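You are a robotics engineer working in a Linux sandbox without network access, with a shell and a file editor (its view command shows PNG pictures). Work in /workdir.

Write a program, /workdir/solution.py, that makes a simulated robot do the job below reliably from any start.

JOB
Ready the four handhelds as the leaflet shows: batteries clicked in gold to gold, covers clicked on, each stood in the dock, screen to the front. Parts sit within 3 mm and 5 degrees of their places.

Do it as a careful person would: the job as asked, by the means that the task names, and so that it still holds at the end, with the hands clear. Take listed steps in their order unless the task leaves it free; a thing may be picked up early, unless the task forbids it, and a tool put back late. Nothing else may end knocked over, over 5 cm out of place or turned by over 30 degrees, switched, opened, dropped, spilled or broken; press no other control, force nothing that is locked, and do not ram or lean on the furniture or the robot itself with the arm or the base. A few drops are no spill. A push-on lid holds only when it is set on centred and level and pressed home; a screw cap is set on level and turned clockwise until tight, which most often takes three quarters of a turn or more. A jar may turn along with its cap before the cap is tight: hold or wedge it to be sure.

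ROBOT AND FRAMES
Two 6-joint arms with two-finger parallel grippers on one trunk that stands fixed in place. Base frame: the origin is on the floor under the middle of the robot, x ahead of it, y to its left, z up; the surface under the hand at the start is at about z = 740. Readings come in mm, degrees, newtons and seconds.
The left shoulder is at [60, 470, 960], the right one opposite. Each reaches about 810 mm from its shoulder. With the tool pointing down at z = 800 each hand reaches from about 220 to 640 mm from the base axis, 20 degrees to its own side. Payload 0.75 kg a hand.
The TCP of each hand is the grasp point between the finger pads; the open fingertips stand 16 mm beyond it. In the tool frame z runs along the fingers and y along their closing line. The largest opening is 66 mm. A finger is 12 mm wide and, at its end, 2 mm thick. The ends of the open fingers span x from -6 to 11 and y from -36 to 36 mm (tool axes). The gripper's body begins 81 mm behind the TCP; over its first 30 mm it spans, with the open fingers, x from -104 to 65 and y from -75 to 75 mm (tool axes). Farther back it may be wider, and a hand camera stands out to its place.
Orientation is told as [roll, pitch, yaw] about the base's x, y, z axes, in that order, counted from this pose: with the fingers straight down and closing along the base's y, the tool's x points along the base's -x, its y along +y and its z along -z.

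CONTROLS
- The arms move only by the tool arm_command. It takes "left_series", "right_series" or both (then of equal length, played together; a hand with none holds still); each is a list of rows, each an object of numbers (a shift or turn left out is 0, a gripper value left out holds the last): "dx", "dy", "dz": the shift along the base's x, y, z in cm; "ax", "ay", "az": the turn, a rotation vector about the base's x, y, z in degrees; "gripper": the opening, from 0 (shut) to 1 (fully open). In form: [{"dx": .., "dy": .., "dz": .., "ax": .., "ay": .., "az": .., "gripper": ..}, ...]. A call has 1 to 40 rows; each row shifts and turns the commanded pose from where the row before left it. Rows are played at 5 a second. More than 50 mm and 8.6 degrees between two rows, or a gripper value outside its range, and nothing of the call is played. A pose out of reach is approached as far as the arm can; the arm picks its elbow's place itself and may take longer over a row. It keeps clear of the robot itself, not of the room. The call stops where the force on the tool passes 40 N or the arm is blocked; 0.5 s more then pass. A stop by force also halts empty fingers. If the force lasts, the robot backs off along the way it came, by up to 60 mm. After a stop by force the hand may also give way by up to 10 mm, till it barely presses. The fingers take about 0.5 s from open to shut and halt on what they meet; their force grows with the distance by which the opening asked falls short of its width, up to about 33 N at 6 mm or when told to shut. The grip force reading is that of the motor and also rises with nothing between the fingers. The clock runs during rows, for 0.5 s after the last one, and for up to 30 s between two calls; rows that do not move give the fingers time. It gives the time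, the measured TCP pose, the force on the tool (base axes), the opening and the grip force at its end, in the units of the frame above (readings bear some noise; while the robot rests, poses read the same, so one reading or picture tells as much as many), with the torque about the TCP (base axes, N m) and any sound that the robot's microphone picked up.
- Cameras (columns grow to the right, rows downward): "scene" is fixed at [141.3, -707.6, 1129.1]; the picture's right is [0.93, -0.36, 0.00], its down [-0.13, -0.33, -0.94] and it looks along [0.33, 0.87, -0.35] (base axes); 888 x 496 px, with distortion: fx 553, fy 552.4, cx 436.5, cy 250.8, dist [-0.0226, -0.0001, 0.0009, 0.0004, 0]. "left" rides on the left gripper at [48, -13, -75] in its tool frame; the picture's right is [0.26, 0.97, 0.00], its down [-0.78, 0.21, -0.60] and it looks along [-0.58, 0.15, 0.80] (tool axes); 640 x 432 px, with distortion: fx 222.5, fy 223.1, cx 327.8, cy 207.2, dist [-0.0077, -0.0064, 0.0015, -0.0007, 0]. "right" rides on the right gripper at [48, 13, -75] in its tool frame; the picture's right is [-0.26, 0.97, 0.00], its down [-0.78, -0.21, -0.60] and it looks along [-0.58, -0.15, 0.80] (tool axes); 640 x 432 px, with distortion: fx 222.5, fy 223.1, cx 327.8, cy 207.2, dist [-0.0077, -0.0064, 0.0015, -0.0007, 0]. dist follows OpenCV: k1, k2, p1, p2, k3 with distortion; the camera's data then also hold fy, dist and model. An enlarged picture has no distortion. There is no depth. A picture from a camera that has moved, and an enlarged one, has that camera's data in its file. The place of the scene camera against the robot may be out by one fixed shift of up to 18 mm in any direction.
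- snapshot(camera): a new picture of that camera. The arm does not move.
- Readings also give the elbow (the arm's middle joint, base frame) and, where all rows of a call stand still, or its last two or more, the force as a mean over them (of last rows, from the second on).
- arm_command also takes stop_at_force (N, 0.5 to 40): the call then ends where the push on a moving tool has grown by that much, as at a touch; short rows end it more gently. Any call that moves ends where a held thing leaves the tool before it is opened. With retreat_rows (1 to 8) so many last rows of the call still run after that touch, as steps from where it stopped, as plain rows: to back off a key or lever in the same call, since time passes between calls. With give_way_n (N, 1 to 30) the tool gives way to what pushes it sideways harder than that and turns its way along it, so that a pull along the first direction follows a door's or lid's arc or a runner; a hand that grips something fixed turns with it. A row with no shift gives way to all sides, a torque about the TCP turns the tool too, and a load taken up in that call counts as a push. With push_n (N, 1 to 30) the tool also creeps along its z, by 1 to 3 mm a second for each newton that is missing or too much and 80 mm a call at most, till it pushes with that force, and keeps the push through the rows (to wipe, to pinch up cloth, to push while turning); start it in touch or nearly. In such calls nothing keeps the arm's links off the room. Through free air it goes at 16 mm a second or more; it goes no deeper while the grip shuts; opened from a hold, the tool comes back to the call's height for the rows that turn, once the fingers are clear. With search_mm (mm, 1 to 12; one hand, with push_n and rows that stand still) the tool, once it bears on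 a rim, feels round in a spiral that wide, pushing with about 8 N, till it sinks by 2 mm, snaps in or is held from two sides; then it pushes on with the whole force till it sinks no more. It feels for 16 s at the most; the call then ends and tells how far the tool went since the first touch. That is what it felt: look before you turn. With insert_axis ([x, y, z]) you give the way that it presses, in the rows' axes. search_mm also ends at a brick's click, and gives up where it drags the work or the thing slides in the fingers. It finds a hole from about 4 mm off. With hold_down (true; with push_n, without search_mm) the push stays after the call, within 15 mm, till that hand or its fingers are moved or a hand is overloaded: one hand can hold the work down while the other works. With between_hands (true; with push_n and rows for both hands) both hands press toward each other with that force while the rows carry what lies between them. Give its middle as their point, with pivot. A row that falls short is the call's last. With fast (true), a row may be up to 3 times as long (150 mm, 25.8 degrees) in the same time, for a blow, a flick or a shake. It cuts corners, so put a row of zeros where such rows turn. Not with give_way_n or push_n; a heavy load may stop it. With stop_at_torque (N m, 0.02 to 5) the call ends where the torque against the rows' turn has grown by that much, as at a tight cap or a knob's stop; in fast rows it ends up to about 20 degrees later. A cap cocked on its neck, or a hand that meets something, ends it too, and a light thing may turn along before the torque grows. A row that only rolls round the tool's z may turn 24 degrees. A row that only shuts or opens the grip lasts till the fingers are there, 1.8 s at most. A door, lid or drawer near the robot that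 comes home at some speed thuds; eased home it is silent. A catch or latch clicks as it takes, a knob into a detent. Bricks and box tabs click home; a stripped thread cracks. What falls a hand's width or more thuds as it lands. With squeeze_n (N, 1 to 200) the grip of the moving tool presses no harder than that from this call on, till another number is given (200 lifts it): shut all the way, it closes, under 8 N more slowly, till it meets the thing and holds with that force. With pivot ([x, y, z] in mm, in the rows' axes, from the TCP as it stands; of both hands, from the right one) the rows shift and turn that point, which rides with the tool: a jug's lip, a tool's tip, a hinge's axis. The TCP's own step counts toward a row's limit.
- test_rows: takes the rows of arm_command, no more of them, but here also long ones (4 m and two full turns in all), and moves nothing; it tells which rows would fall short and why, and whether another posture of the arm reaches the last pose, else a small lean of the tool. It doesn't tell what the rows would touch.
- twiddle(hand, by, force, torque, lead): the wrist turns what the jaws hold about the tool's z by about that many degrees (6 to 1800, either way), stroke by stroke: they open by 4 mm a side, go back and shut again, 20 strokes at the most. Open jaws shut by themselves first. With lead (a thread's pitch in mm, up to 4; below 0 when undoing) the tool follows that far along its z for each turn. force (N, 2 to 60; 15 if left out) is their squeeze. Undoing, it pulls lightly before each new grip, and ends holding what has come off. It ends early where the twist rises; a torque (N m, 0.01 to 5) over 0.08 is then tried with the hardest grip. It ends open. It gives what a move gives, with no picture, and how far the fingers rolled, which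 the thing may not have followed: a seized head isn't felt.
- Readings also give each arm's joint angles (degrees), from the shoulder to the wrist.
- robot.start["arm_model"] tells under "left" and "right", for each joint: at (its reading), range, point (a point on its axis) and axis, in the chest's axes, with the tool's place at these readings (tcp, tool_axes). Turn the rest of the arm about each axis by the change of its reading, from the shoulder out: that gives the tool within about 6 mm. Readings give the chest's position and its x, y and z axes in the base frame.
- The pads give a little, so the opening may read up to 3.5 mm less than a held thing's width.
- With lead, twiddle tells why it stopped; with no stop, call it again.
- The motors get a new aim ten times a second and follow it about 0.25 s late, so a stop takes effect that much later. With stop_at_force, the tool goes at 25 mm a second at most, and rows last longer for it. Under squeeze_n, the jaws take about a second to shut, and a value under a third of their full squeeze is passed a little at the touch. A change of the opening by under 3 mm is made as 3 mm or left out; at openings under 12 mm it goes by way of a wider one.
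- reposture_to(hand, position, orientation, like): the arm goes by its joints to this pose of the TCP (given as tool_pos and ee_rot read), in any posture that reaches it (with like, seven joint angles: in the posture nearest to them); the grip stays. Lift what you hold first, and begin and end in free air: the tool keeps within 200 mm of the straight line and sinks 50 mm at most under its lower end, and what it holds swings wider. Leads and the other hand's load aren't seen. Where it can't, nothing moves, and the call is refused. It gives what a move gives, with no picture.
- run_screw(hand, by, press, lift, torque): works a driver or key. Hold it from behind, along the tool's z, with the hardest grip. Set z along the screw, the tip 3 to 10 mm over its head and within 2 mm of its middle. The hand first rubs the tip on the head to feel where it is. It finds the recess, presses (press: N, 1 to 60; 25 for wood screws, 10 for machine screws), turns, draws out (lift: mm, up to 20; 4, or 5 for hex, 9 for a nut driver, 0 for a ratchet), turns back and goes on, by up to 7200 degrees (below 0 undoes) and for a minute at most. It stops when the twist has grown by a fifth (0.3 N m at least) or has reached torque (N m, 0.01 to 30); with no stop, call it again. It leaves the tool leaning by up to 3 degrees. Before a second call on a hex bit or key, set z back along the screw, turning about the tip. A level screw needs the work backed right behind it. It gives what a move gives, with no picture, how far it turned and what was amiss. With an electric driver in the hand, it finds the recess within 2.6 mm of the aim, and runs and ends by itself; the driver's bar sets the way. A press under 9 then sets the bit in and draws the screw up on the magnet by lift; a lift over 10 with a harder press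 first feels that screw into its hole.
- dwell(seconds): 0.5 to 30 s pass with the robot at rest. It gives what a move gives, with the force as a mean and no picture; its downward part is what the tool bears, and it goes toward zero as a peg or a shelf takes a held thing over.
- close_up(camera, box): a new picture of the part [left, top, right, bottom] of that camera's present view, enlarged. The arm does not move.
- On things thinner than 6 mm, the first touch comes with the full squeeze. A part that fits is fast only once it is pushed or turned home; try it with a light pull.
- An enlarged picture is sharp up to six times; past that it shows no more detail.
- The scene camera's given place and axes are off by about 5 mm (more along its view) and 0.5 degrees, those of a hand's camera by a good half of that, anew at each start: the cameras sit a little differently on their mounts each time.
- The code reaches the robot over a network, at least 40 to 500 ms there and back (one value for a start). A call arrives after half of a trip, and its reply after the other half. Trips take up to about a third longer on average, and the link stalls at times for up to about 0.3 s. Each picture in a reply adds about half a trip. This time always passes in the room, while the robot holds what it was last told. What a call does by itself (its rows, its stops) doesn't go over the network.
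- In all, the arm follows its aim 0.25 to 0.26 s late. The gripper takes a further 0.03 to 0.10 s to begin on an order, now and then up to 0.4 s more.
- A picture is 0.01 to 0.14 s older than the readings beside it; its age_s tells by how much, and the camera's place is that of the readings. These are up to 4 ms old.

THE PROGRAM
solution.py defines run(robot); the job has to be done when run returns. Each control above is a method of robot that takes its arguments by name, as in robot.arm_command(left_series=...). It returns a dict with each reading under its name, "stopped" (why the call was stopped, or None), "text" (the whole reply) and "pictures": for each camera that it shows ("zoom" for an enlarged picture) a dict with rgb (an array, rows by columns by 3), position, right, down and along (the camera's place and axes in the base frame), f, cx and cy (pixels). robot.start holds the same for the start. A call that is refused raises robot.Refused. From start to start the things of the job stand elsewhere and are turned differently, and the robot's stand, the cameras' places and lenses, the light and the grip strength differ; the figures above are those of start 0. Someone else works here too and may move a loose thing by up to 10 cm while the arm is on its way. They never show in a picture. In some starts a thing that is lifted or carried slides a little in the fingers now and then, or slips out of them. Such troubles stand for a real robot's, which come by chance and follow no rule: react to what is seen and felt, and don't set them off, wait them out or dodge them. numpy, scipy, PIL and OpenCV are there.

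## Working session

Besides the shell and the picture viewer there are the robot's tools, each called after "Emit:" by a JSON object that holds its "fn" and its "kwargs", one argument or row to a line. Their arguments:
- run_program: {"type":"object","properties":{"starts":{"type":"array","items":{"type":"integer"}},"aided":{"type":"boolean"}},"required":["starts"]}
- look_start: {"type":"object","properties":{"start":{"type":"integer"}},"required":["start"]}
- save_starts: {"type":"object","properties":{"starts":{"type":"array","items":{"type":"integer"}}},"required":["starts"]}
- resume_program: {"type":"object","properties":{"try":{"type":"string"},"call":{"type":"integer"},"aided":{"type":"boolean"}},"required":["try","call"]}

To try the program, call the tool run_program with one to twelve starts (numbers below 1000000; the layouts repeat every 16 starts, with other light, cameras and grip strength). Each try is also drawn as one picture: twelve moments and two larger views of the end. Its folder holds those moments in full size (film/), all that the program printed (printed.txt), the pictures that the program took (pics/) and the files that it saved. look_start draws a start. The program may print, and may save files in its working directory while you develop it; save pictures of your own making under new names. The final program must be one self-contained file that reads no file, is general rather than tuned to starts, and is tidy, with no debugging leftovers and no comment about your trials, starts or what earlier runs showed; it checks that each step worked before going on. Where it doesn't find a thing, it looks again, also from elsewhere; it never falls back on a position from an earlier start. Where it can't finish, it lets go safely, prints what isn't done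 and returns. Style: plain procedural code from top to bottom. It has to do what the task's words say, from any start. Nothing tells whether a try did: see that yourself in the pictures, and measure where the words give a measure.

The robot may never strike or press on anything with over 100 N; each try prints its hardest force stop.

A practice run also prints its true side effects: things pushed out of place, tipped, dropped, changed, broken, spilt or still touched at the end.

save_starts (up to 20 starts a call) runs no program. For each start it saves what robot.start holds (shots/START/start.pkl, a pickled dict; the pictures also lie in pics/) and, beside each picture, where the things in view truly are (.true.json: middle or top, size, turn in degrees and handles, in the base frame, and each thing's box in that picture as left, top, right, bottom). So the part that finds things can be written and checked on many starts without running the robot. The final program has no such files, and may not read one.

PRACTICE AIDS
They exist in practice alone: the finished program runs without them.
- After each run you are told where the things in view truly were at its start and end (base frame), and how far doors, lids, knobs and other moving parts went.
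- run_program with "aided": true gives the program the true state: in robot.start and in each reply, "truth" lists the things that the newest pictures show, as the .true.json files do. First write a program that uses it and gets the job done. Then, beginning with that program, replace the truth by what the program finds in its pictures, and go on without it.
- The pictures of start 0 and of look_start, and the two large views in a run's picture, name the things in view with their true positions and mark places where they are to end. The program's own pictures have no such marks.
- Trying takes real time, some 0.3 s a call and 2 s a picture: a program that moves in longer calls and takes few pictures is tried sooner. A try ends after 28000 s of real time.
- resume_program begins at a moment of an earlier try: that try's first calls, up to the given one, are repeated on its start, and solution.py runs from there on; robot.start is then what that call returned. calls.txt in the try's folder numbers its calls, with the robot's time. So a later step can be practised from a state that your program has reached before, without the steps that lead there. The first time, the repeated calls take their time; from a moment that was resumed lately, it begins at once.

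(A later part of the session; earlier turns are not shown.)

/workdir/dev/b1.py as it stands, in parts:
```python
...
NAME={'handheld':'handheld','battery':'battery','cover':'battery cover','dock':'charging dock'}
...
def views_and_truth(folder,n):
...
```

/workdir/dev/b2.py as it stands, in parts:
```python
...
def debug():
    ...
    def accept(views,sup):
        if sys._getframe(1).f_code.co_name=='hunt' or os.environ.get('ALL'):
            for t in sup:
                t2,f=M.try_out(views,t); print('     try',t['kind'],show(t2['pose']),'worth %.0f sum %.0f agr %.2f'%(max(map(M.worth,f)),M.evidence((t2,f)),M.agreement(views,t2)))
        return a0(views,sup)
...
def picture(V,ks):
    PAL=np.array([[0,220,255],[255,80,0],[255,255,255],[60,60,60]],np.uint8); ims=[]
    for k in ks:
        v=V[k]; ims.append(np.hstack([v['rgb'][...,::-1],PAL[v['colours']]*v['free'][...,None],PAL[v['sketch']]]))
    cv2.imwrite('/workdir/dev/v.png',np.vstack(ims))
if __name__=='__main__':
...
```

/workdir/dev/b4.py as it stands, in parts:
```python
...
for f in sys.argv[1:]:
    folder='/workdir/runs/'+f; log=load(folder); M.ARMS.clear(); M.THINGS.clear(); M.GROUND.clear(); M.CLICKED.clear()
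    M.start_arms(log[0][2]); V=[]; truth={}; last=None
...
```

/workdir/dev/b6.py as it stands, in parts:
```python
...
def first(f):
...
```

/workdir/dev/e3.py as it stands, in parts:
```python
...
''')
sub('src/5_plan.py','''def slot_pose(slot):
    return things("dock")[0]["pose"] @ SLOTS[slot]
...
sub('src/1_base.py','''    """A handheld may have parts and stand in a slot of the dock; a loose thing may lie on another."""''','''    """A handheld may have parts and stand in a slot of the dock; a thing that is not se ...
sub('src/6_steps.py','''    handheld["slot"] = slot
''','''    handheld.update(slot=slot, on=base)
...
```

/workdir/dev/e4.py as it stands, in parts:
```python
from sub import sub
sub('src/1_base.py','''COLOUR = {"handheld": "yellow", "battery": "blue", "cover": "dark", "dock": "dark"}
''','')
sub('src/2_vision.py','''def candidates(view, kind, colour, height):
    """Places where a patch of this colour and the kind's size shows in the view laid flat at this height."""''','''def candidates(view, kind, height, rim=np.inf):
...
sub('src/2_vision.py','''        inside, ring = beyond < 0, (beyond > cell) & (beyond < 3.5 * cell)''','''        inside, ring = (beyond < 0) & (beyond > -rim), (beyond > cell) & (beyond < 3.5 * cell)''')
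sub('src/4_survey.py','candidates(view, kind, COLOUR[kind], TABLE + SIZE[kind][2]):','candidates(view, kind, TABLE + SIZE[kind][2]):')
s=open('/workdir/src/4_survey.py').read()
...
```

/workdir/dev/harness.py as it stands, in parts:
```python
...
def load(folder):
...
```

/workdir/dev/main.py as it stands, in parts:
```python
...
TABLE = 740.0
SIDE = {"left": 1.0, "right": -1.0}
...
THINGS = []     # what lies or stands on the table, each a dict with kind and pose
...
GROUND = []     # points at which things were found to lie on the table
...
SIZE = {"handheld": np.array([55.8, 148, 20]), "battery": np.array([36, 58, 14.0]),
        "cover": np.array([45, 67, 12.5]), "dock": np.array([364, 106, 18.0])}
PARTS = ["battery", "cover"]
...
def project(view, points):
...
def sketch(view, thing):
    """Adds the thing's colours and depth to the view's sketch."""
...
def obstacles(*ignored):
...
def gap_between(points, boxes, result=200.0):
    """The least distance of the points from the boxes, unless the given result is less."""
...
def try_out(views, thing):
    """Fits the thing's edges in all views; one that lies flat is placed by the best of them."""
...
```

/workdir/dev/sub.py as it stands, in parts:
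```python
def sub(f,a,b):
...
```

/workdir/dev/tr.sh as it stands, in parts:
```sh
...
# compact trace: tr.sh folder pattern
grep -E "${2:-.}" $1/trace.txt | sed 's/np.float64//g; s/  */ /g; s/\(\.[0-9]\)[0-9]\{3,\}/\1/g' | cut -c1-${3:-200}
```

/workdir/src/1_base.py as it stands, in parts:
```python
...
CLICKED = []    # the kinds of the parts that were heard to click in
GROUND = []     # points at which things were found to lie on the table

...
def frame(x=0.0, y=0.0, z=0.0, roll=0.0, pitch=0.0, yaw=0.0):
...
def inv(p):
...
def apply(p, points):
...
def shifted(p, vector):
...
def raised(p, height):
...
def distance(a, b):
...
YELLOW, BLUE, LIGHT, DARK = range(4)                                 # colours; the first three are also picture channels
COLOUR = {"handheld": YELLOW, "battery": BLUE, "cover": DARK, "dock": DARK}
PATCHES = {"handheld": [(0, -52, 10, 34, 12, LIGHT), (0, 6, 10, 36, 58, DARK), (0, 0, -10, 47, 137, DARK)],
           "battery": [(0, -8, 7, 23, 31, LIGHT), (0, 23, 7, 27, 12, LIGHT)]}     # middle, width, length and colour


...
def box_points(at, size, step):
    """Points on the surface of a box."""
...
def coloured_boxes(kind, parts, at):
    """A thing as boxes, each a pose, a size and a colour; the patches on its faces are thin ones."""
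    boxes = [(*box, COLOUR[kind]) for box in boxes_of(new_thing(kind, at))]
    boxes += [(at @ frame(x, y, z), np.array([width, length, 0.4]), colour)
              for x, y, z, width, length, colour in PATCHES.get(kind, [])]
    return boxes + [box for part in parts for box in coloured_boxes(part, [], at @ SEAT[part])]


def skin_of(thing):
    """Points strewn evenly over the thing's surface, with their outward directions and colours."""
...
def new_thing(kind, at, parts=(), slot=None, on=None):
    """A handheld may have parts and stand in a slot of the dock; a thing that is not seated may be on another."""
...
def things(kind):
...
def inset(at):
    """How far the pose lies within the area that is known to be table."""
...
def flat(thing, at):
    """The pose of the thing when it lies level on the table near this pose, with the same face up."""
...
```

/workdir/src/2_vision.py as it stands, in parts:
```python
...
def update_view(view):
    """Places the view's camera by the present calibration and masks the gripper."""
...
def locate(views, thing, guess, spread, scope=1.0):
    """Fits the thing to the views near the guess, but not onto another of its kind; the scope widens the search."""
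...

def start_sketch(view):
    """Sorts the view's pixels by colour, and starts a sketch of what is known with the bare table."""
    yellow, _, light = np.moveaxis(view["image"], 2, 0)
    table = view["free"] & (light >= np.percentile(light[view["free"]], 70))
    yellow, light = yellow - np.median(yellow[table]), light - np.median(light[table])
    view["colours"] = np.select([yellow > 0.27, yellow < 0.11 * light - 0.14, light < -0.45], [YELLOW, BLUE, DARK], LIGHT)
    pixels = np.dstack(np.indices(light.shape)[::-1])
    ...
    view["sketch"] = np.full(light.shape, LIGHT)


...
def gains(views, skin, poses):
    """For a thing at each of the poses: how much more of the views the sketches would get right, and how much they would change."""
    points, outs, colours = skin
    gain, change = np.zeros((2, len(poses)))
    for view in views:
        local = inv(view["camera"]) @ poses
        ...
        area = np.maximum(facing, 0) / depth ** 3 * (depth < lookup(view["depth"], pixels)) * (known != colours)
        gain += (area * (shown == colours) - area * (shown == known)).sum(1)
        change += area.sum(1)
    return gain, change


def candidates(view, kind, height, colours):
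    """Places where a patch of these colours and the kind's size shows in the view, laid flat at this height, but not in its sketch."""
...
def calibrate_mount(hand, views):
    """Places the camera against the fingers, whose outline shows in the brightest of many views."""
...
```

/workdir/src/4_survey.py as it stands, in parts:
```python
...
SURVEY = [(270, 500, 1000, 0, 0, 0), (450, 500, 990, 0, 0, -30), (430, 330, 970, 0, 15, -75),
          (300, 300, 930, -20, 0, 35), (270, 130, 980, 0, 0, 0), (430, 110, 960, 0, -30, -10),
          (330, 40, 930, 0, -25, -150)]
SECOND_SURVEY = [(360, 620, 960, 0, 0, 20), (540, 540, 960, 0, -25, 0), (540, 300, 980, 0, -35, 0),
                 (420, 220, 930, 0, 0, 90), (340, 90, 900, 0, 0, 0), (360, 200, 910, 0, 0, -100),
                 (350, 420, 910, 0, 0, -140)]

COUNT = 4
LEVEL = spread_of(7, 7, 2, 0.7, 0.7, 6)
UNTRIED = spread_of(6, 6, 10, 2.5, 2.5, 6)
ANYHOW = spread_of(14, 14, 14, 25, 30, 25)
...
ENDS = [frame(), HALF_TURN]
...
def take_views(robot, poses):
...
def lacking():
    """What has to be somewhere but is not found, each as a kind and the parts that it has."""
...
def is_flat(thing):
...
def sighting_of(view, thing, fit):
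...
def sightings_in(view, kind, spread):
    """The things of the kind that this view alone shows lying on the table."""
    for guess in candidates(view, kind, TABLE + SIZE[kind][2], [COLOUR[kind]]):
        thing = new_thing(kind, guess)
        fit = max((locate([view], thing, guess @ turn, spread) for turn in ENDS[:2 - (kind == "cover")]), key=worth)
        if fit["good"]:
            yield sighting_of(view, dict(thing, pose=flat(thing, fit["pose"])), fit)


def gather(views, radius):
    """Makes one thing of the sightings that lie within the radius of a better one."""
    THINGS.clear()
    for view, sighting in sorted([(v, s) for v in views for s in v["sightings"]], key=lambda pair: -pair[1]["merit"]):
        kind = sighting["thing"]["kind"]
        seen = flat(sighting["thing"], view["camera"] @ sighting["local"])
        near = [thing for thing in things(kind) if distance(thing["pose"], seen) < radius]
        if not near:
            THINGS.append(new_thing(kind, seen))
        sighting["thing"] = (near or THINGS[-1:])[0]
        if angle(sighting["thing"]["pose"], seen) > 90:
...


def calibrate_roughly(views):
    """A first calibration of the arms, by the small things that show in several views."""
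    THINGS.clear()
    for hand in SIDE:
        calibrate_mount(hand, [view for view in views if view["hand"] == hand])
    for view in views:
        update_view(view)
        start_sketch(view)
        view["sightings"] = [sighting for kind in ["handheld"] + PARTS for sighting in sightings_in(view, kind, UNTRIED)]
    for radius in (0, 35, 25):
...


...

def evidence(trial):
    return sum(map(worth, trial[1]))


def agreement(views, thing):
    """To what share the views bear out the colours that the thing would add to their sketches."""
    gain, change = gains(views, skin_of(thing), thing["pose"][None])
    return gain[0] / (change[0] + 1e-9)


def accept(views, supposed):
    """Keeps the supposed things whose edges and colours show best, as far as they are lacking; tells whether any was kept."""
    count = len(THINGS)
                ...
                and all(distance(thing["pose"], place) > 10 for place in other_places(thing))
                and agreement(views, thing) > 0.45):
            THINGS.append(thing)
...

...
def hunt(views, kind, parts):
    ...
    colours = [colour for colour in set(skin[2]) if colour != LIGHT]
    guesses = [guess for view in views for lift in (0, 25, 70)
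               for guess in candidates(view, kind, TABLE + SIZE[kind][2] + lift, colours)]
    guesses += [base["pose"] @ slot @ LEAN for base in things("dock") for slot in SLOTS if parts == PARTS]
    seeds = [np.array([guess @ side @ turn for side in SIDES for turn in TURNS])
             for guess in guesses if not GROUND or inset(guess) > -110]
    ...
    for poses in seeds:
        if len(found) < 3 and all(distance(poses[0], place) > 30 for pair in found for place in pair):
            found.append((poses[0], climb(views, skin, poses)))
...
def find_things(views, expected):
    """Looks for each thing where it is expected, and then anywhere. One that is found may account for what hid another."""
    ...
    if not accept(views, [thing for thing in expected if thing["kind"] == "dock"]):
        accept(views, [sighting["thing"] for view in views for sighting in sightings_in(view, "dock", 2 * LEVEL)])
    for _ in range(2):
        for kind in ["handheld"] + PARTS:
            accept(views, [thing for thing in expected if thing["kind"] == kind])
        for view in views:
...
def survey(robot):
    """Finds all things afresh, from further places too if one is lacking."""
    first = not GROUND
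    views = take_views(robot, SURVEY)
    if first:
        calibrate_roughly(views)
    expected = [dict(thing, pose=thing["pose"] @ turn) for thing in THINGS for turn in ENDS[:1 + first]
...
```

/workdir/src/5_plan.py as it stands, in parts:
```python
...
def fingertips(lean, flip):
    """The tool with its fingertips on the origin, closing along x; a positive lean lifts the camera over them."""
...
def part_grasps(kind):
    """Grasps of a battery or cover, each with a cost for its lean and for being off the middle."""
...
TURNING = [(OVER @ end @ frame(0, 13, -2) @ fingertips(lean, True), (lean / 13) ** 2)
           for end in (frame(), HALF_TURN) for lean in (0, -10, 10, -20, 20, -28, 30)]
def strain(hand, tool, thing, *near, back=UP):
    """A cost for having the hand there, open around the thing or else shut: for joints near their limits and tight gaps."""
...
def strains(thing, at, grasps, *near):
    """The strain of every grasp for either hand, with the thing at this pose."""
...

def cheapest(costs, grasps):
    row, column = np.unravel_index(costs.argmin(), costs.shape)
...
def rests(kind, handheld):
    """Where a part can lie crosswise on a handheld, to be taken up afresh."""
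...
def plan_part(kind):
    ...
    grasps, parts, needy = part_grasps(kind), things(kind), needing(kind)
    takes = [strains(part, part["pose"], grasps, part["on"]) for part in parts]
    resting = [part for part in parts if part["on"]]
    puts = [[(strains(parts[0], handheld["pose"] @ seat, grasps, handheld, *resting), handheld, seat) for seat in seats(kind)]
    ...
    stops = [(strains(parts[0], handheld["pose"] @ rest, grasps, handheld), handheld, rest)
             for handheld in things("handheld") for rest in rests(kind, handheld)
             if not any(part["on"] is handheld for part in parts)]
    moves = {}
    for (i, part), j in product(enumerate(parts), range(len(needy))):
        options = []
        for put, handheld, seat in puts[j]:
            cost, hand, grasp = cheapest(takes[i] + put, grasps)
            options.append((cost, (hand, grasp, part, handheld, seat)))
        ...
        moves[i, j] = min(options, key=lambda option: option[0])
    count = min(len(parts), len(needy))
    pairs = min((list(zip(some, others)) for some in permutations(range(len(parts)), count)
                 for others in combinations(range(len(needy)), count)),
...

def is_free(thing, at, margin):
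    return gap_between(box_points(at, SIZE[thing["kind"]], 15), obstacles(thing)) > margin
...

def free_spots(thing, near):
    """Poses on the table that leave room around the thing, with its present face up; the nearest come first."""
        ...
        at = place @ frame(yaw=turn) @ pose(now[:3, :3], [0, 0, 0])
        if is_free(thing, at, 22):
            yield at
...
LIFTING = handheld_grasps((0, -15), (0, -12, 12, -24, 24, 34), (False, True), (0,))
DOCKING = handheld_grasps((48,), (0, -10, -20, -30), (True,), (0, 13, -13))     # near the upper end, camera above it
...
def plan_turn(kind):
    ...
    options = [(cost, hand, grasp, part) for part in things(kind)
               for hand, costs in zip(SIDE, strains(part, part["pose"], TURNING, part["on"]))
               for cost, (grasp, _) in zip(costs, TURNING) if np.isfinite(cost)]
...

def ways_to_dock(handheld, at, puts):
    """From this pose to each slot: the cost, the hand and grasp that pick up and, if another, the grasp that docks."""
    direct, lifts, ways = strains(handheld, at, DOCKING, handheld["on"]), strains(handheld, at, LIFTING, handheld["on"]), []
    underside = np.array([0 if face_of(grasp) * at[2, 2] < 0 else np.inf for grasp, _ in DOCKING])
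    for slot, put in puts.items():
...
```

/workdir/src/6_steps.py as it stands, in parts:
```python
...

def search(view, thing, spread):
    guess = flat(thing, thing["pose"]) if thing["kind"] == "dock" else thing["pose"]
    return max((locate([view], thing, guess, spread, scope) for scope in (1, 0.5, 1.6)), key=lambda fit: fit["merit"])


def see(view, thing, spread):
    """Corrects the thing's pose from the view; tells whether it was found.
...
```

```bash
cd /workdir && cat > /tmp/e.py <<'EOF'
import sys; sys.path.insert(0,'/workdir/dev')
from sub import sub
f='src/4_survey.py'; g='src/6_steps.py'
S='''def search(view, thing, spread):
    guess = flat(thing, thing["pose"]) if thing["kind"] == "dock" else thing["pose"]
    return max((locate([view], thing, guess, spread, scope) for scope in (1, 0.5, 1.6)), key=lambda fit: fit["merit"])


'''
sub(g,S,'')
sub('src/2_vision.py','def start_sketch(view):',S+'def start_sketch(view):')
sub(f,'''        thing = new_thing(kind, guess)
        fit = max((locate([view], thing, guess @ turn, spread) for turn in ENDS[:2 - (kind == "cover")]), key=worth)
        if fit["good"]:
            yield sighting_of(view, dict(thing, pose=flat(thing, fit["pose"])), fit)
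''','''        fit = max((search(view, new_thing(kind, guess @ turn), spread) for turn in ENDS[:2 - (kind == "cover")]), key=worth)
        if fit["good"]:
            yield sighting_of(view, new_thing(kind, flat(new_thing(kind, guess), fit["pose"])), fit)


def sight_small_things(views, spread):
    THINGS.clear()
    for view in views:
        start_sketch(view)
        view["sightings"] = [sighting for kind in SMALL for sighting in sightings_in(view, kind, spread)]
''')
sub(f,'''    THINGS.clear()
    for hand in SIDE:
        calibrate_mount(hand, [view for view in views if view["hand"] == hand])
    for view in views:
        update_view(view)
        start_sketch(view)
        view["sightings"] = [sighting for kind in ["handheld"] + PARTS for sighting in sightings_in(view, kind, UNTRIED)]
''','''    for hand in SIDE:
        calibrate_mount(hand, [view for view in views if view["hand"] == hand])
    for view in views:
        update_view(view)
    sight_small_things(views, UNTRIED)
''')
sub(f,'COUNT = 4\n','COUNT = 4\nSMALL = ["handheld"] + PARTS\n')
sub(f,'''def evidence(trial):
    return sum(map(worth, trial[1]))


def agreement(views, thing):
    """To what share the views bear out the colours that the thing would add to their sketches."""
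    gain, change = gains(views, skin_of(thing), thing["pose"][None])
    return gain[0] / (change[0] + 1e-9)
''','''def evidence(trial):
    """The worth of all its fits. A part's underside counts for less: it has so few edges that it fits either face."""
    thing, fits = trial
    return sum(map(worth, fits)) * (0.2 if thing["kind"] in PARTS and thing["pose"][2, 2] < 0 else 1)


def agreement(views, thing, fits):
    """To what share the views bear out the colours that the thing would add to their sketches."""
    skin = skin_of(thing)
    gain, change = sum(gains([view], skin, (fit if fit["good"] else thing)["pose"][None]) for view, fit in zip(views, fits))
    return gain[0] / (change[0] + 1e-9)
''')
sub(f,'agreement(views, thing) > 0.45','agreement(views, thing, fits) > 0.45')
sub('src/2_vision.py','''    gain, change = np.zeros((2, len(poses)))
''','''    result = np.zeros((2, len(poses)))
''')
sub('src/2_vision.py','''        gain += (area * (shown == colours) - area * (shown == known)).sum(1)
        change += area.sum(1)
    return gain, change
''','''        result += [(area * (shown == colours) - area * (shown == known)).sum(1), area.sum(1)]
    return result
''')
sub(f,'''    guesses = [guess for view in views for lift in (0, 25, 70)
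               for guess in candidates(view, kind, TABLE + SIZE[kind][2] + lift, colours)]
''','''    guesses = [guess for view in views for lift in (0, 25, 70)
               for guess in candidates(view, kind, TABLE + SIZE[kind][2] + lift, colours)
               if not lift or gap_between(guess[None, :3, 3], obstacles()[1:]) < SIZE[kind][1] / 2]
''')
sub(f,'len(found) < 3','len(found) < 4')
sub(f,'''        accept(views, [sighting["thing"] for view in views for sighting in sightings_in(view, "dock", 2 * LEVEL)])
    for _ in range(2):
        for kind in ["handheld"] + PARTS:
''','''        accept(views, [sighting["thing"] for view in views for spread in (LEVEL, 2 * LEVEL)
                       for sighting in sightings_in(view, "dock", spread)])
    for _ in range(2):
        for kind in SMALL:
''')
s=open('/workdir/'+f).read(); i=s.index('    first = not GROUND'); j=s.index('    if first:\n        calibrate_arms')
s=s[:i]+'''    first, views = not GROUND, []
    expected = [thing for thing in THINGS if is_flat(thing) or thing["slot"] is not None]
    for poses in (SURVEY, SECOND_SURVEY):
        views += take_views(robot, poses)
        if first:
            calibrate_roughly(views)
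            sight_small_things(views, LEVEL)
            expected = [sighting["thing"] for view in views for sighting in view["sightings"]]
        find_things(views, expected)
        if not lacking():
            break
'''+s[j:]
open('/workdir/'+f,'w').write(s)
EOF
python3 /tmp/e.py && python3 dev/build.py && cd dev && sed -i 's/M.agreement(views,t2)/M.agreement(views,t2,f)/' b2.py && (python3 b4.py 027_start2 027_start4 027_start5 027_start7 028_start1 028_start11 028_start14 028_start15 028_start3 028_start6 041_start193 041_start195 041_start198 041_start200 > /tmp/o1.txt 2>&1 &  python3 b4.py 032_start0 032_start10 032_start12 032_start13 032_start8 032_start9 037_start16 037_start18 037_start20 037_start21 037_start28 037_start29 041_start203 041_start208 > /tmp/o2.txt 2>&1; wait); cat /tmp/o1.txt /tmp/o2.txt
```

```text
1778 lines
Still running in the background as job /tmp/bash_jobs.1000/175d9854fd79 (pid 11632).
```

```bash
cat /tmp/bash_jobs.1000/175d9854fd79/rc; cat /tmp/o1.txt /tmp/o2.txt; ps aux | grep b4.py | head -3
```

```text
027_start2 14 1 96s [] [] vs old: 1.2 mm 0.2 deg
027_start4 14 1 89s [] [] vs old: 1.1 mm 0.2 deg
027_start5 14 1 104s [] [] vs old: 0.8 mm 0.6 deg
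027_start7 14 1 107s [] ['cover'] vs old: 137.2 mm 0.3 deg
    WRONG cover0 on=None [ 566.6 -257.9  746.2] [180.    0.   83.6] d[ 6.6 -2.9  0.2] tilt 180/0 true [560.0, -255.0, 746.0] yaw -96/-96.0
028_start1 14 1 96s [] [] vs old: 0.4 mm 0.2 deg
028_start11 14 1 103s [] [] vs old: 0.7 mm 0.2 deg
028_start14 14 1 102s [] [] vs old: 1.0 mm 0.3 deg
028_start15 14 1 98s [] [] vs old: 0.5 mm 0.2 deg
028_start3 14 1 98s [] [] vs old: 1.5 mm 0.3 deg
028_start6 14 2 232s [] ['battery', 'battery'] vs old: 0.8 mm 0.5 deg
041_start193 14 1 99s [] [] vs old: 0.5 mm 0.3 deg
041_start195 14 1 101s [] [] vs old: 0.7 mm 0.1 deg
041_start198 14 1 98s [] [] vs old: 0.6 mm 1.0 deg
041_start200 14 1 101s [] [] vs old: 0.6 mm 0.3 deg
032_start0 14 1 96s [] [] vs old: 1.5 mm 0.4 deg
032_start10 14 1 102s [] [] vs old: 0.9 mm 0.1 deg
032_start12 14 1 107s [] [] vs old: 0.9 mm 0.4 deg
    WRONG handheld0 on=None [445.3 267.9 750. ] [  0.    0.  -80.9] d[13.3 -2.1  0. ] tilt 0/0 true [432.0, 270.0, 750.0] yaw -81/-80.0
    WRONG battery0 on=None [691.6 338.8 747. ] [   0.     0.  -107.8] d[16.6 -5.2  0. ] tilt 0/0 true [675.0, 344.0, 747.0] yaw -108/-107.0
    WRONG battery0 on=None [477.3 608.7 747. ] [ 0.   0.  71.5] d[17.3  0.7  0. ] tilt 0/0 true [460.0, 608.0, 747.0] yaw 72/71.0
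    WRONG battery0 on=None [573.9 414.1 747. ] [ 0.   0.  23.3] d[15.9 -2.9  0. ] tilt 0/0 true [558.0, 417.0, 747.0] yaw 23/23.0
    WRONG battery0 on=None [377.  590.2 747. ] [ 0.   0.  49.9] d[17.   1.2  0. ] tilt 0/0 true [360.0, 589.0, 747.0] yaw 50/50.0
032_start13 14 1 112s [] [] vs old: 1.0 mm 1.5 deg
032_start8 14 1 95s [] [] vs old: 0.5 mm 0.2 deg
032_start9 14 1 99s [] [] vs old: 1.6 mm 0.2 deg
037_start16 14 1 109s [] ['cover'] vs old: 0.5 mm 1.0 deg
037_start18 14 1 96s [] [] vs old: 0.4 mm 0.2 deg
037_start20 14 1 89s [] [] vs old: 0.9 mm 0.6 deg
037_start21 14 1 105s [] [] vs old: 0.7 mm 0.3 deg
037_start28 14 1 100s [] [] vs old: 1.0 mm 0.4 deg
    WRONG dock0 on=None [655.7  97.  749. ] [   0.     0.  -102.5] d[12.7 -5.   0. ] tilt 0/0 true [643.0, 102.0, 771.0] yaw -103/-102.0
    WRONG handheld0 on=None [446.1 268.6 750. ] [  0.    0.  -80.8] d[14.1 -1.4  0. ] tilt 0/0 true [432.0, 270.0, 750.0] yaw -81/-80.0
    WRONG battery0 on=None [477.6 609.2 747. ] [ 0.   0.  71.2] d[17.6  1.2  0. ] tilt 0/0 true [460.0, 608.0, 747.0] yaw 71/71.0
    WRONG battery0 on=None [692.4 339.5 747. ] [   0.    0. -108.] d[17.4 -4.5  0. ] tilt 0/0 true [675.0, 344.0, 747.0] yaw -108/-107.0
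    WRONG battery0 on=None [574.5 414.9 747. ] [ 0.   0.  23.4] d[16.5 -2.1  0. ] tilt 0/0 true [558.0, 417.0, 747.0] yaw 23/23.0
    WRONG battery0 on=None [377.2 590.9 747. ] [ 0.   0.  50.3] d[17.2  1.9  0. ] tilt 0/0 true [360.0, 589.0, 747.0] yaw 50/50.0
037_start29 14 1 106s [] [] vs old: 0.5 mm 0.5 deg
041_start203 14 1 100s [] [] vs old: 0.6 mm 0.5 deg
agent    11979  0.0  0.0   4320  2688 ?        S    23:01   0:00 grep b4.pycat: /tmp/bash_jobs.1000/175d9854fd79/rc: No such file or directory
```

```bash
cd /workdir/dev && tail -1 /tmp/o2.txt; cat > b5.py <<'EOF'
"""debug of a first survey: b5.py folder [views]"""
from b2 import *
from b6 import first
f=sys.argv[1]; V,old=first(f)
M.sight_small_things(V,M.LEVEL); E=[s['thing'] for v in V for s in v['sightings']]
print([(t['kind'],t['pose'][:2,3].round()) for t in E])
os.environ['ALL']='1'; debug()
M.find_things(V,E); print(M.lacking())
if sys.argv[2:]: picture(V,map(int,sys.argv[2:]))
pickle.dump((M.ARMS,M.THINGS,V),open('/tmp/%s.pkl'%f,'wb'))
EOF
(python3 b5.py 027_start7 > /tmp/o3.txt & python3 b5.py 028_start6 > /tmp/o4.txt; wait); grep -v "try \(handheld\|battery\|dock\)" /tmp/o3.txt | tail -14; grep  "try battery \[6\|climb" /tmp/o4.txt | head -70
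```

```text
041_start203 14 1 100s [] [] vs old: 0.6 mm 0.5 deg
     try cover [ 321.8 -427.8  746.2] [  0.    0.  116.7] worth 140 sum 387 agr 0.99
     try cover [ 306.5 -300.   746.2] [ 0.   0.  81.1] worth 118 sum 421 agr 0.99
     try cover [ 306.5 -300.   746.2] [ 0.   0.  81.1] worth 113 sum 405 agr 0.98
     try cover [ 306.5 -300.   746.2] [ 0.   0.  81.1] worth 115 sum 406 agr 0.99
     try cover [ 321.8 -427.8  746.2] [  0.    0.  116.7] worth 140 sum 393 agr 0.99
  climb 380 [ 564.  -260.   748.3] -> [ 565.9 -260.3  747.1] [ -0.4   3.9 -98.3] gain 471 agr 0.91 2.2s
  climb 380 [196.  -92.  748.3] -> [201.5 -84.9 763.7] [-94.3 -85.9  94.3] gain 286 agr 0.86 1.8s
  climb 380 [196.  -56.  748.3] -> [201.4 -74.5 763.8] [155.7  87.4 -23.6] gain 277 agr 0.85 1.7s
  climb 380 [ 196.  -208.   748.3] -> [ 200.4 -208.8  764.6] [32.2 87.8 25.7] gain 187 agr 0.80 1.9s
     try cover [ 569.5 -262.3  746.2] [  0.    0.  -95.8] worth 44 sum 44 agr 0.82
     try cover [ 569.5 -262.3  746.2] [ 0.   0.  84.2] worth 44 sum 44 agr 0.83
     try cover [ 567.8 -261.5  746.2] [180.    0.   82.6] worth 43 sum 29 agr 0.90
     try cover [ 567.8 -261.5  746.2] [-180.     0.   -97.4] worth 48 sum 30 agr 0.91
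[]
     try battery [631.9 302.3 747. ] [ 0.   0.  83.8] worth 56 sum 153 agr 0.42
     try battery [631.8 302.2 747. ] [ 0.   0.  83.9] worth 56 sum 154 agr 0.43
     try battery [628.7 297.  747. ] [ 0.   0.  76.1] worth 37 sum 37 agr 0.10
  climb 428 [632.  304.  749.3] -> [630.1 304.5 750. ] [-0.6 -0.2 82.7] gain 130 agr 0.48 2.8s
  climb 428 [552.  176.  819.3] -> [578.7 187.7 776.9] [-87.2 -61.5 -98. ] gain -41 agr -0.68 2.2s
     try battery [631.2 302.7 747. ] [ 0.   0.  84.3] worth 58 sum 153 agr 0.45
```

```bash
cd /workdir/dev && cat > /tmp/p.py <<'EOF'
import sys; sys.path.insert(0,'/workdir/dev')
from b2 import *
A,T,V=pickle.load(open('/tmp/028_start6.pkl','rb')); M.ARMS.update(A)
t=[x for x in T if x['kind']=='battery' and x['pose'][0,3]>600][0]; M.THINGS[:]=[x for x in T if x is not t]
ks=[]
for v in V:
    M.start_sketch(v)
    for x in M.THINGS: M.sketch(v,x)
t2,fits=M.try_out(V,t); skin=M.skin_of(t); ims=[]
PAL=np.array([[0,220,255],[255,80,0],[255,255,255],[60,60,60]],np.uint8)
for k,(v,f) in enumerate(zip(V,fits)):
    g=M.gains([v],skin,(f if f['good'] else t)['pose'][None])[:,0]*1e5
    if g[1]:
        print(k,g,f['count'],'%.2f'%f['share'],f['good']); M.sketch(v,t)
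        c=M.project(v,M.apply(M.inv(v['camera']),t['pose'][:3,3])).astype(int); x0,y0=np.clip(c-50,0,[540,332]); a=np.s_[y0:y0+100,x0:x0+100]
        ims.append(cv2.resize(np.vstack([v['rgb'][a][...,::-1],(PAL[v['colours']]*v['free'][...,None])[a],PAL[v['sketch']][a]]),None,fx=2.5,fy=2.5,interpolation=0))
cv2.imwrite('/workdir/dev/v.png',np.hstack(ims))
EOF
python3 /tmp/p.py
```

```text
1 [31.3 48.4] 93 0.76 True
3 [14.8 35.2] 85 0.81 True
4 [ 8.9 30.8] 73 0.60 False
5 [ 2.5 73.8] 78 0.64 False
12 [59.9 66.6] 64 0.81 True
```

View /workdir/dev/v.png

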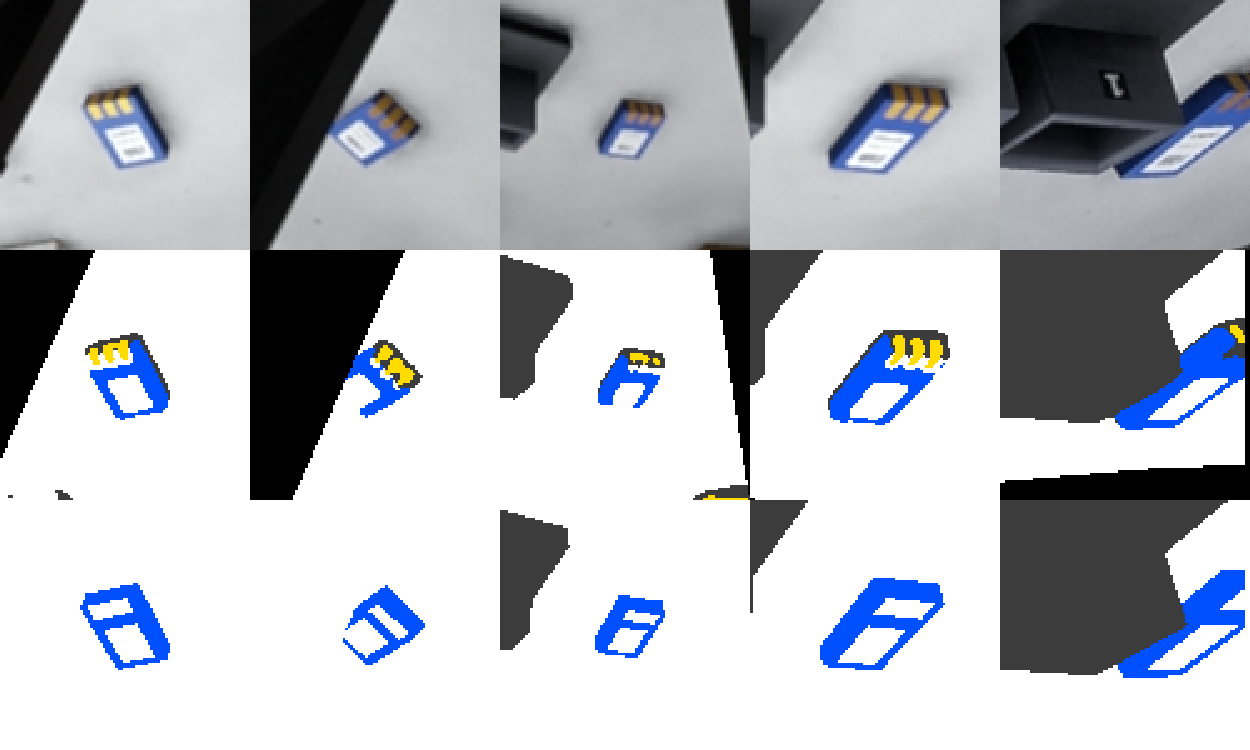

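```bash
cd /workdir && cat > /tmp/e.py <<'EOF'
import sys; sys.path.insert(0,'/workdir/dev')
from sub import sub
f='src/4_survey.py'; b='src/1_base.py'
sub(b,'''PATCHES = {"handheld": [(0, -52, 10, 34, 12, LIGHT), (0, 6, 10, 36, 58, DARK), (0, 0, -10, 47, 137, DARK)],
           "battery": [(0, -8, 7, 23, 31, LIGHT), (0, 23, 7, 27, 12, LIGHT)]}     # middle, width, length and colour
''','''
# Labels, panels and contacts as boxes that just stand out of a thing: middle, size and colour.
PATCHES = {"handheld": [((0, -52, 10), (34, 12, 0.4), LIGHT), ((0, 6, 10), (36, 58, 0.4), DARK),
                        ((0, 0, -10), (47, 137, 0.4), DARK)],
           "battery": [((0, -8, 7), (23, 31, 0.4), LIGHT), ((0, 23.2, 1.2), (28, 12, 12), LIGHT)]}
''')
sub(b,'''    """A thing as boxes, each a pose, a size and a colour; the patches on its faces are thin ones."""''','''    """A thing as boxes, each a pose, a size and a colour."""''')
sub(b,'''    boxes += [(at @ frame(x, y, z), np.array([width, length, 0.4]), colour)
              for x, y, z, width, length, colour in PATCHES.get(kind, [])]
''','''    boxes += [(at @ frame(*middle), np.array(size), colour) for middle, size, colour in PATCHES.get(kind, [])]
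''')
sub(f,'''    """The worth of all its fits. A part's underside counts for less: it has so few edges that it fits either face."""
    thing, fits = trial
    return sum(map(worth, fits)) * (0.2 if''','''    """The merit of all its fits. A part's underside counts for less: it has so few edges that it fits either face."""
    thing, fits = trial
    return sum(fit["merit"] for fit in fits) * (0.35 if''')
sub(f,'''(fit if fit["good"] else thing)["pose"]''','''(fit if fit["count"] else thing)["pose"]''')
EOF
python3 /tmp/e.py && python3 dev/build.py && cd dev && (python3 b5.py 027_start7 > /tmp/o3.txt & python3 b5.py 028_start6 > /tmp/o4.txt; wait); grep -v "try \(handheld\|battery\|dock\)" /tmp/o3.txt | tail -5; grep  "try battery \[6\|climb" /tmp/o4.txt | head; cat /tmp/o3.txt /tmp/o4.txt | grep try | awk '{print $2,$(NF-4),$(NF-2),$NF}' | sort -k4 -n | head -20
```

```text
1780 lines
     try cover [ 569.5 -262.3  746.2] [  0.    0.  -95.8] worth 44 sum 111 agr 0.92
     try cover [ 569.5 -262.3  746.2] [ 0.   0.  84.2] worth 44 sum 111 agr 0.91
     try cover [ 567.8 -261.5  746.2] [180.    0.   82.6] worth 43 sum 51 agr 0.90
     try cover [ 567.8 -261.5  746.2] [-180.     0.   -97.4] worth 48 sum 53 agr 0.91
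[]
     try battery [631.9 302.3 747. ] [ 0.   0.  83.8] worth 56 sum 213 agr 0.76
     try battery [631.8 302.2 747. ] [ 0.   0.  83.9] worth 56 sum 210 agr 0.77
     try battery [628.7 297.  747. ] [ 0.   0.  76.1] worth 37 sum 111 agr 0.65
battery 37 111 0.65
dock 34 119 0.69
handheld 35 140 0.72
battery 56 213 0.76
dock 120 297 0.76
battery 56 210 0.77
dock 40 179 0.83
battery 49 190 0.84
handheld 143 526 0.85
handheld 143 526 0.85
handheld 143 529 0.85
handheld 143 530 0.85
battery 49 174 0.86
handheld 119 468 0.86
handheld 119 477 0.86
handheld 119 479 0.86
handheld 119 480 0.86
handheld 133 569 0.86
handheld 135 574 0.86
handheld 141 580 0.86
```

```bash
cd /workdir/dev && (timeout 570 python3 b1.py 041_start193:1147 041_start198:422,1019 041_start200:356,477,575,1122,1354 > /tmp/o1.txt 2>&1 & timeout 570 python3 b1.py 041_start203:1335,1526 041_start208:194 040_start104 > /tmp/o2.txt 2>&1; wait); cat /tmp/o1.txt /tmp/o2.txt; for s in 193 195 198 200 203 208; do echo $s $(grep ^survey ../runs/041_start$s/trace.txt | sed 's/.*@\([0-9]*\).*/\1/' | head -24); done
```

```text
041_start193 1147 28 31s []
    ok battery0 on=handheld [284.4  86.1 792.8] [ 61.9  89.3 179.2] d[5.4 0.1 1.8] tilt 90/90 true [279.0, 86.0, 791.0] yaw 117/-107.0
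    ok cover0 on=None [ 302.4 -206.   746.2] [180.   0. -74.] d[5.4 0.  0.2] tilt 180/180 true [297.0, -206.0, 746.0] yaw 106/106.0
041_start198 422 14 10s []
    ok battery0 on=handheld [328.2  12.3 756. ] [-179.3  -33.7   90.7] d[-3.8 -0.7 -0. ] tilt 146/143 true [332.0, 13.0, 756.0] yaw -89/-89.0
041_start198 1019 28 67s [('cover', [])]
   second []
    ok battery0 on=handheld [328.   12.5 755.2] [-179.7  -34.4   91.2] d[-4.  -0.5 -0.8] tilt 146/143 true [332.0, 13.0, 756.0] yaw -89/-89.0
    ok cover0 on=cover [ 369.1 -185.5  758.6] [  -1.7    2.7 -135.4] d[-2.9 -0.5 -0.4] tilt 3/0 true [372.0, -185.0, 759.0] yaw -135/-136.0
041_start200 356 14 30s []
    ok battery0 on=None [327.7 295.5 747. ] [180.   0.  60.] d[ 2.7 -2.5  0. ] tilt 180/180 true [325.0, 298.0, 747.0] yaw -120/61.0
041_start200 477 14 24s []
    ok battery0 on=handheld [262.3 177.6 758.4] [-164.   -11.6    5. ] d[ 2.3 -1.4  1.4] tilt 160/159 true [260.0, 179.0, 757.0] yaw -172/7.0
041_start200 575 14 10s []
    ok battery0 on=None [296.4 321.1 747. ] [ 180.     0.  -173.7] d[0.4 9.1 0. ] tilt 180/180 true [296.0, 312.0, 747.0] yaw 6/6.0
041_start200 1122 14 14s []
    ok battery0 on=None [ 320.4 -223.   747. ] [-180.     0.  -173.9] d[ 5.4 -2.   0. ] tilt 180/180 true [315.0, -221.0, 747.0] yaw 6/-174.0
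041_start200 1354 14 12s []
Traceback (most recent call last):
  File "/workdir/dev/b1.py", line 37, in <module>
    V,truth=views_and_truth(folder,n); E=expected()
            ~~~~~~~~~~~~~~~^^^^^^^^^^
  File "/workdir/dev/b1.py", line 8, in views_and_truth
    log=LOGS[folder]; A,T=pickle.load(open(folder+'/state%d.pkl'%n,'rb')); M.ARMS.clear(); M.ARMS.update(A); M.THINGS[:]=T
                                      ~~~~^^^^^^^^^^^^^^^^^^^^^^^^^^^^^^
FileNotFoundError: [Errno 2] No such file or directory: '/workdir/runs/041_start203/state1335.pkl'
193 0 246 321 394 470 590 664 1147 1245 1342 1439 1547 1644 1741 1838 1935 2032 2129 2237 2334 2431 2528 2635 2742
195 0 78 155 280 355 430 600 939 1482
198 0 73 148 250 422 474 548 621 797 871 945 1019 1117 1425
200 0 78 204 280 356 477 575 649 759 927 1014 1122 1233 1354 1824
203 0 78 154 230 401 475 550 661 857 1331 1526 1655
208 0 194 310 361 412 463 514 565 616 667 718 769 866 917 968 1019 1070 1167 1236 1287 1338 1389 1486 1537
```

```bash
cd /workdir/dev && mkdir -p /tmp/bench && cp *.py /tmp/bench/ && sed -i 's#/workdir/dev#/tmp/bench#' /tmp/bench/harness.py && cd /tmp/bench && (nohup python3 b1.py 041_start203 041_start208:194 041_start195 041_start193:246,321,394,470,590,664 > /tmp/o1.txt 2>&1 &) ; cd /tmp/bench; (nohup python3 b1.py 041_start198:73,148,250,474,548,621,797,871,945,1425 041_start200:78,204,280,649,759,927,1014,1233,1824 > /tmp/o2.txt 2>&1 &); cd /workdir/dev; for s in 193:1147 198:422 200:477 200:1354 203:1331 208:194; do python3 - <<EOF
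import sys; sys.path.insert(0,'/workdir/dev')
from b1 import *
f,n='$s'.split(':'); V,truth=views_and_truth('/workdir/runs/041_start'+f,int(n)); print('$s')
for x in sorted(truth,key=lambda x:x['name']):
    if x['name'] in NAME.values(): print('   ',x['name'],x['centre'],x['yaw'],x['tilt'])
EOF
done
```

```text
193:1147
    battery [538.0, 114.0, 841.0] 82.0 105
    battery [502.0, -148.0, 841.0] 82.0 105
    battery [279.0, 86.0, 791.0] -107.0 90
    battery [273.0, 66.0, 762.0] -96.0 0
    battery cover [506.0, -148.0, 840.0] -98.0 105
    battery cover [297.0, -206.0, 746.0] 106.0 180
    battery cover [273.0, 66.0, 766.0] 84.0 0
    battery cover [542.0, 114.0, 840.0] 82.0 105
    charging dock [492.0, -13.0, 771.0] -98.0 0
    handheld [489.0, -146.0, 838.0] 82.0 105
    handheld [268.0, 67.0, 750.0] -97.0 0
    handheld [524.0, 116.0, 838.0] 82.0 105
    handheld [310.0, -139.0, 750.0] -91.0 0
198:422
    battery [256.0, 326.0, 747.0] 13.0 0
    battery [336.0, 200.0, 762.0] -112.0 0
    battery [332.0, 13.0, 756.0] -89.0 143
    battery [311.0, 57.0, 762.0] -89.0 0
    battery cover [283.0, -225.0, 746.0] 94.0 0
    battery cover [312.0, -324.0, 746.0] -75.0 0
    battery cover [377.0, -218.0, 746.0] -94.0 0
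    battery cover [478.0, -209.0, 746.0] -56.0 0
    charging dock [544.0, 43.0, 771.0] -103.0 0
    handheld [330.0, 203.0, 750.0] -112.0 0
    handheld [305.0, 57.0, 750.0] -89.0 0
    handheld [347.0, -36.0, 750.0] -91.0 0
    handheld [346.0, -112.0, 750.0] -91.0 0
200:477
    battery [260.0, 179.0, 757.0] 7.0 159
    battery [205.0, 376.0, 747.0] 37.0 0
    battery [278.0, 93.0, 762.0] -70.0 0
    battery [306.0, 231.0, 762.0] -97.0 0
    battery cover [242.0, -241.0, 746.0] -91.0 0
    battery cover [265.0, -356.0, 746.0] -100.0 0
    battery cover [416.0, -252.0, 746.0] -101.0 0
    battery cover [391.0, -364.0, 746.0] -114.0 0
    charging dock [475.0, -6.0, 771.0] -95.0 0
    handheld [300.0, 231.0, 750.0] -97.0 0
    handheld [272.0, 91.0, 750.0] -70.0 0
    handheld [312.0, -35.0, 750.0] -88.0 0
    handheld [264.0, -143.0, 750.0] -87.0 0
200:1354
    battery [317.0, -37.0, 762.0] -88.0 0
    battery [289.0, -86.0, 747.0] -86.0 0
    battery [278.0, 93.0, 762.0] -70.0 0
    battery [306.0, 231.0, 762.0] -97.0 0
    battery cover [242.0, -241.0, 746.0] -91.0 0
    battery cover [265.0, -356.0, 746.0] -100.0 0
    battery cover [416.0, -252.0, 746.0] -101.0 0
    battery cover [391.0, -364.0, 746.0] -114.0 0
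    charging dock [475.0, -6.0, 771.0] -95.0 0
    handheld [300.0, 231.0, 750.0] -97.0 0
    handheld [272.0, 91.0, 750.0] -70.0 0
    handheld [311.0, -38.0, 750.0] -88.0 0
    handheld [264.0, -144.0, 750.0] -87.0 0
203:1331
    battery [337.0, -27.0, 747.0] -99.0 0
    battery [538.0, -134.0, 841.0] 77.0 105
    battery [332.0, 80.0, 762.0] -90.0 0
    battery [595.0, 125.0, 841.0] 77.0 105
    battery cover [326.0, -128.0, 766.0] -38.0 0
    battery cover [542.0, -135.0, 840.0] -103.0 105
    battery cover [599.0, 124.0, 840.0] -103.0 105
    battery cover [332.0, 80.0, 766.0] -90.0 0
    charging dock [539.0, 2.0, 771.0] -103.0 0
    handheld [525.0, -131.0, 838.0] 77.0 105
    handheld [326.0, 80.0, 750.0] -90.0 0
    handheld [582.0, 128.0, 838.0] 77.0 105
    handheld [353.0, -117.0, 750.0] -90.0 0
208:194
    battery [681.0, 438.0, 747.0] -147.0 0
    battery [479.0, 82.0, 758.0] -160.0 90
    battery [372.0, 189.0, 762.0] -98.0 0
    battery [395.0, 277.0, 762.0] -90.0 0
    battery cover [340.0, -123.0, 746.0] 48.0 0
    battery cover [356.0, -265.0, 746.0] -53.0 0
    battery cover [504.0, -151.0, 746.0] -159.0 0
    battery cover [598.0, -190.0, 746.0] -91.0 0
    charging dock [588.0, 170.0, 771.0] 107.0 0
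    handheld [389.0, 277.0, 750.0] -90.0 0
    handheld [366.0, 190.0, 750.0] -98.0 0
    handheld [372.0, 78.0, 750.0] -81.0 0
    handheld [351.0, -26.0, 750.0] -80.0 0
```

```bash
cd /workdir && cp -r src dev/src_042 && cat > /tmp/e.py <<'EOF'
import sys; sys.path.insert(0,'/workdir/dev')
from sub import sub
p='src/5_plan.py'; g='src/6_steps.py'; b='src/1_base.py'
sub(b,'''GROUND = []  ''','''MISSES = []     # the poses at which a thing could not be got hold of
GROUND = []  ''')
sub(p,'''def cheapest(costs, grasps):''','''def is_loaded(thing, unless=None):
    return any(other["on"] is thing and other is not unless for other in THINGS)


def misses(thing):
    return sum(distance(at, thing["pose"]) < 15 for at in MISSES)


def take_strains(thing, grasps):
    """The strains where the thing lies. It is not taken if it lies on edge or under another, or was missed twice."""
    at = thing["pose"]
    barred = abs(at[2, 0]) > 0.45 or is_loaded(thing) or misses(thing) > 1
    return strains(thing, at, grasps, thing["on"] if abs(at[2, 2]) > 0.98 else None) + (np.inf if barred else 0)


def cheapest(costs, grasps):''')
sub(p,'''    takes = [strains(part, part["pose"], grasps, part["on"]) for part in parts]
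''','''    takes = [take_strains(part, grasps) for part in parts]
''')
sub(p,'''             for handheld in things("handheld") for rest in rests(kind, handheld)
             if not any(part["on"] is handheld for part in parts)]
''','''             for handheld in things("handheld") if is_flat(handheld) and not is_loaded(handheld)
             for rest in rests(kind, handheld)]
''')
sub(p,'''        options = []
        for put, handheld, seat in puts[j]:
''','''        options = [(np.inf, None)]
        for put, handheld, seat in [] if is_loaded(needy[j], unless=part) else puts[j]:
''')
sub(p,'''    count = min(len(parts), len(needy))
''','''    count = min(len(parts), len(needy))
''')
s=open('/workdir/'+p).read(); i=s.index('def is_free(thing'); j=s.index('def free_spots(')
s=s[:i]+'''def room_around(thing, at):
    return gap_between(box_points(at, SIZE[thing["kind"]], 15), obstacles(thing))


def touches(thing):
    """Ways to set the shut fingertips on the face that is up, each with a cost."""
    at, size = thing["pose"], SIZE[thing["kind"]]
    top = np.abs(at[2, :3]).argmax()
    places = [(apply(at, size * np.insert(shares, top, np.sign(at[2, top]) / 2)), 14 * np.hypot(*shares))
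              for shares in np.array([(0, 0), (0, 0.28), (0, -0.28), (0.25, 0), (-0.25, 0)])]
    return [(inv(at) @ frame(*place, yaw=turn) @ fingertips(lean, False), cost + (lean / 20) ** 2)
            for place, cost in places for turn in range(0, 360, 30) for lean in (0, -20, 20, 36)]


def drags(thing):
    """Ways to slide the thing with shut fingertips: the cost, where it ends, and how it is done.

    The way may be as tight as its start. A thing on edge is best drawn over so that its top face comes up.
    """
    at = thing["pose"]
    least = min(room_around(thing, at), 4) - 4
    for hand in SIDE:
        cost, touch = min(((strain(hand, raised(at @ tool, 6), None) + cost, tool) for tool, cost in touches(thing)),
                          key=lambda option: option[0])
        for length, turn in product((50, 80, 120, 160), range(0, 360, 30)):
            way = (flat(thing, at) @ frame(yaw=turn))[:3, 0]
            end, toward_top = flat(thing, shifted(at, way * length)), way @ at[:3, 2]
            room = min([room_around(thing, shifted(at, way * part)) for part in range(20, length, 20)] + [room_around(thing, end)])
            total = (cost + strain(hand, shifted(at @ touch, way * length), None, thing) + length / 20
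                     + max(0, 12 - room) + 3 * toward_top - 10 * abs(toward_top))
            if np.isfinite(total) and inset(end) > 10 and room > least:
                yield total, end, (hand, thing, touch, way * length)


def best_of(options):
    cost, choice = min(options, key=lambda option: option[0], default=(np.inf, None))
    return choice if np.isfinite(cost) else None


def plan_drag(kind):
    """How a thing that cannot be taken, or lies on another, can be slid to where it can; or else as far as may be."""
    grasps = LIFTING if kind == "handheld" else part_grasps(kind) + TURNING
    stuck = [thing for thing in things(kind)
             if thing["slot"] is None and (thing["on"] or np.isinf(take_strains(thing, grasps).min()))]
    return best_of((cost + min(strains(thing, end, grasps).min(), 200 - distance(end, thing["pose"]) / 2), way)
                   for thing in stuck for cost, end, way in drags(thing))


'''+s[j:]
open('/workdir/'+p,'w').write(s)
sub(p,'if is_free(thing, at, 22):','if room_around(thing, at) > 22:')
sub(p,'''zip(SIDE, strains(part, part["pose"], TURNING, part["on"]))''','''zip(SIDE, take_strains(part, TURNING))''')
sub(p,'''def ways_to_dock(handheld, at, puts):
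    """From this pose to each slot: the cost, the hand and grasp that pick up and, if another, the grasp that docks."""
    direct, lifts, ways = strains(handheld, at, DOCKING, handheld["on"]), strains(handheld, at, LIFTING, handheld["on"]), []
''','''def ways_to_dock(handheld, at, direct, lifts, puts):
    """From this pose to each slot: the cost, the hand and grasp that pick up and, if another, the grasp that docks."""
    ways = []
''')
EOF
sed -n '/^def ways_to_dock/,$p' src/5_plan.py
```

```text
def ways_to_dock(handheld, at, puts):
    """From this pose to each slot: the cost, the hand and grasp that pick up and, if another, the grasp that docks."""
    direct, lifts, ways = strains(handheld, at, DOCKING, handheld["on"]), strains(handheld, at, LIFTING, handheld["on"]), []
    underside = np.array([0 if face_of(grasp) * at[2, 2] < 0 else np.inf for grasp, _ in DOCKING])
    for slot, put in puts.items():
        ways.append((*cheapest(direct + put + NOT_SKEW, DOCKING), None, handheld, slot))
        for hand, lift, take in zip(SIDE, lifts, put[::-1] + underside):
            cost = lift.min() + take.min() + 5
            move = hand, LIFTING[lift.argmin()][0], DOCKING[take.argmin()][0], handheld, slot
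            if np.isfinite(cost) and not (is_skew(move[2]) and plan_meeting(*move) is None):
                ways.append((cost, *move))
    return ways


def plan_for_slots(puts):
    """The best move toward one of these slots: straight there, or to a spot in the middle if that is hard."""
    ways = [way for handheld in undocked() for way in ways_to_dock(handheld, handheld["pose"], puts)]
    if min(way[0] for way in ways) > 30:
        middle = min((frame(x) for x in range(330, 500, 20)), key=lambda at: max(0, 70 - inset(at)))[:3, 3]
        for handheld in undocked():
            lifts = strains(handheld, handheld["pose"], LIFTING, handheld["on"])
            for spot in islice(free_spots(handheld, pose(handheld["pose"][:3, :3], middle)), 0, 600, 7):
                cost, hand, grasp = cheapest(lifts + strains(handheld, spot, LIFTING), LIFTING)
                if cost < 30:
                    cost += min(way[0] for way in ways_to_dock(handheld, spot, puts)) + 15
                    ways.append((cost, hand, grasp, None, handheld, spot))
    return best_of((way[0], way[1:]) for way in ways)


def plan_handheld():
    """The next move of a handheld: hand, grasp, the other hand's grasp, handheld, and a slot or a spot on the way.

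    Far slots come first, while there are still handhelds to choose from.
    """
    taken = [handheld["slot"] for handheld in docked()]
    puts = {slot: slot_strains(undocked()[0], slot) for slot in range(len(SLOTS)) if slot not in taken}
    far = {slot: put for slot, put in puts.items() if np.isinf(put + NOT_SKEW).all()}
    return far and plan_for_slots(far) or plan_for_slots(puts)
```

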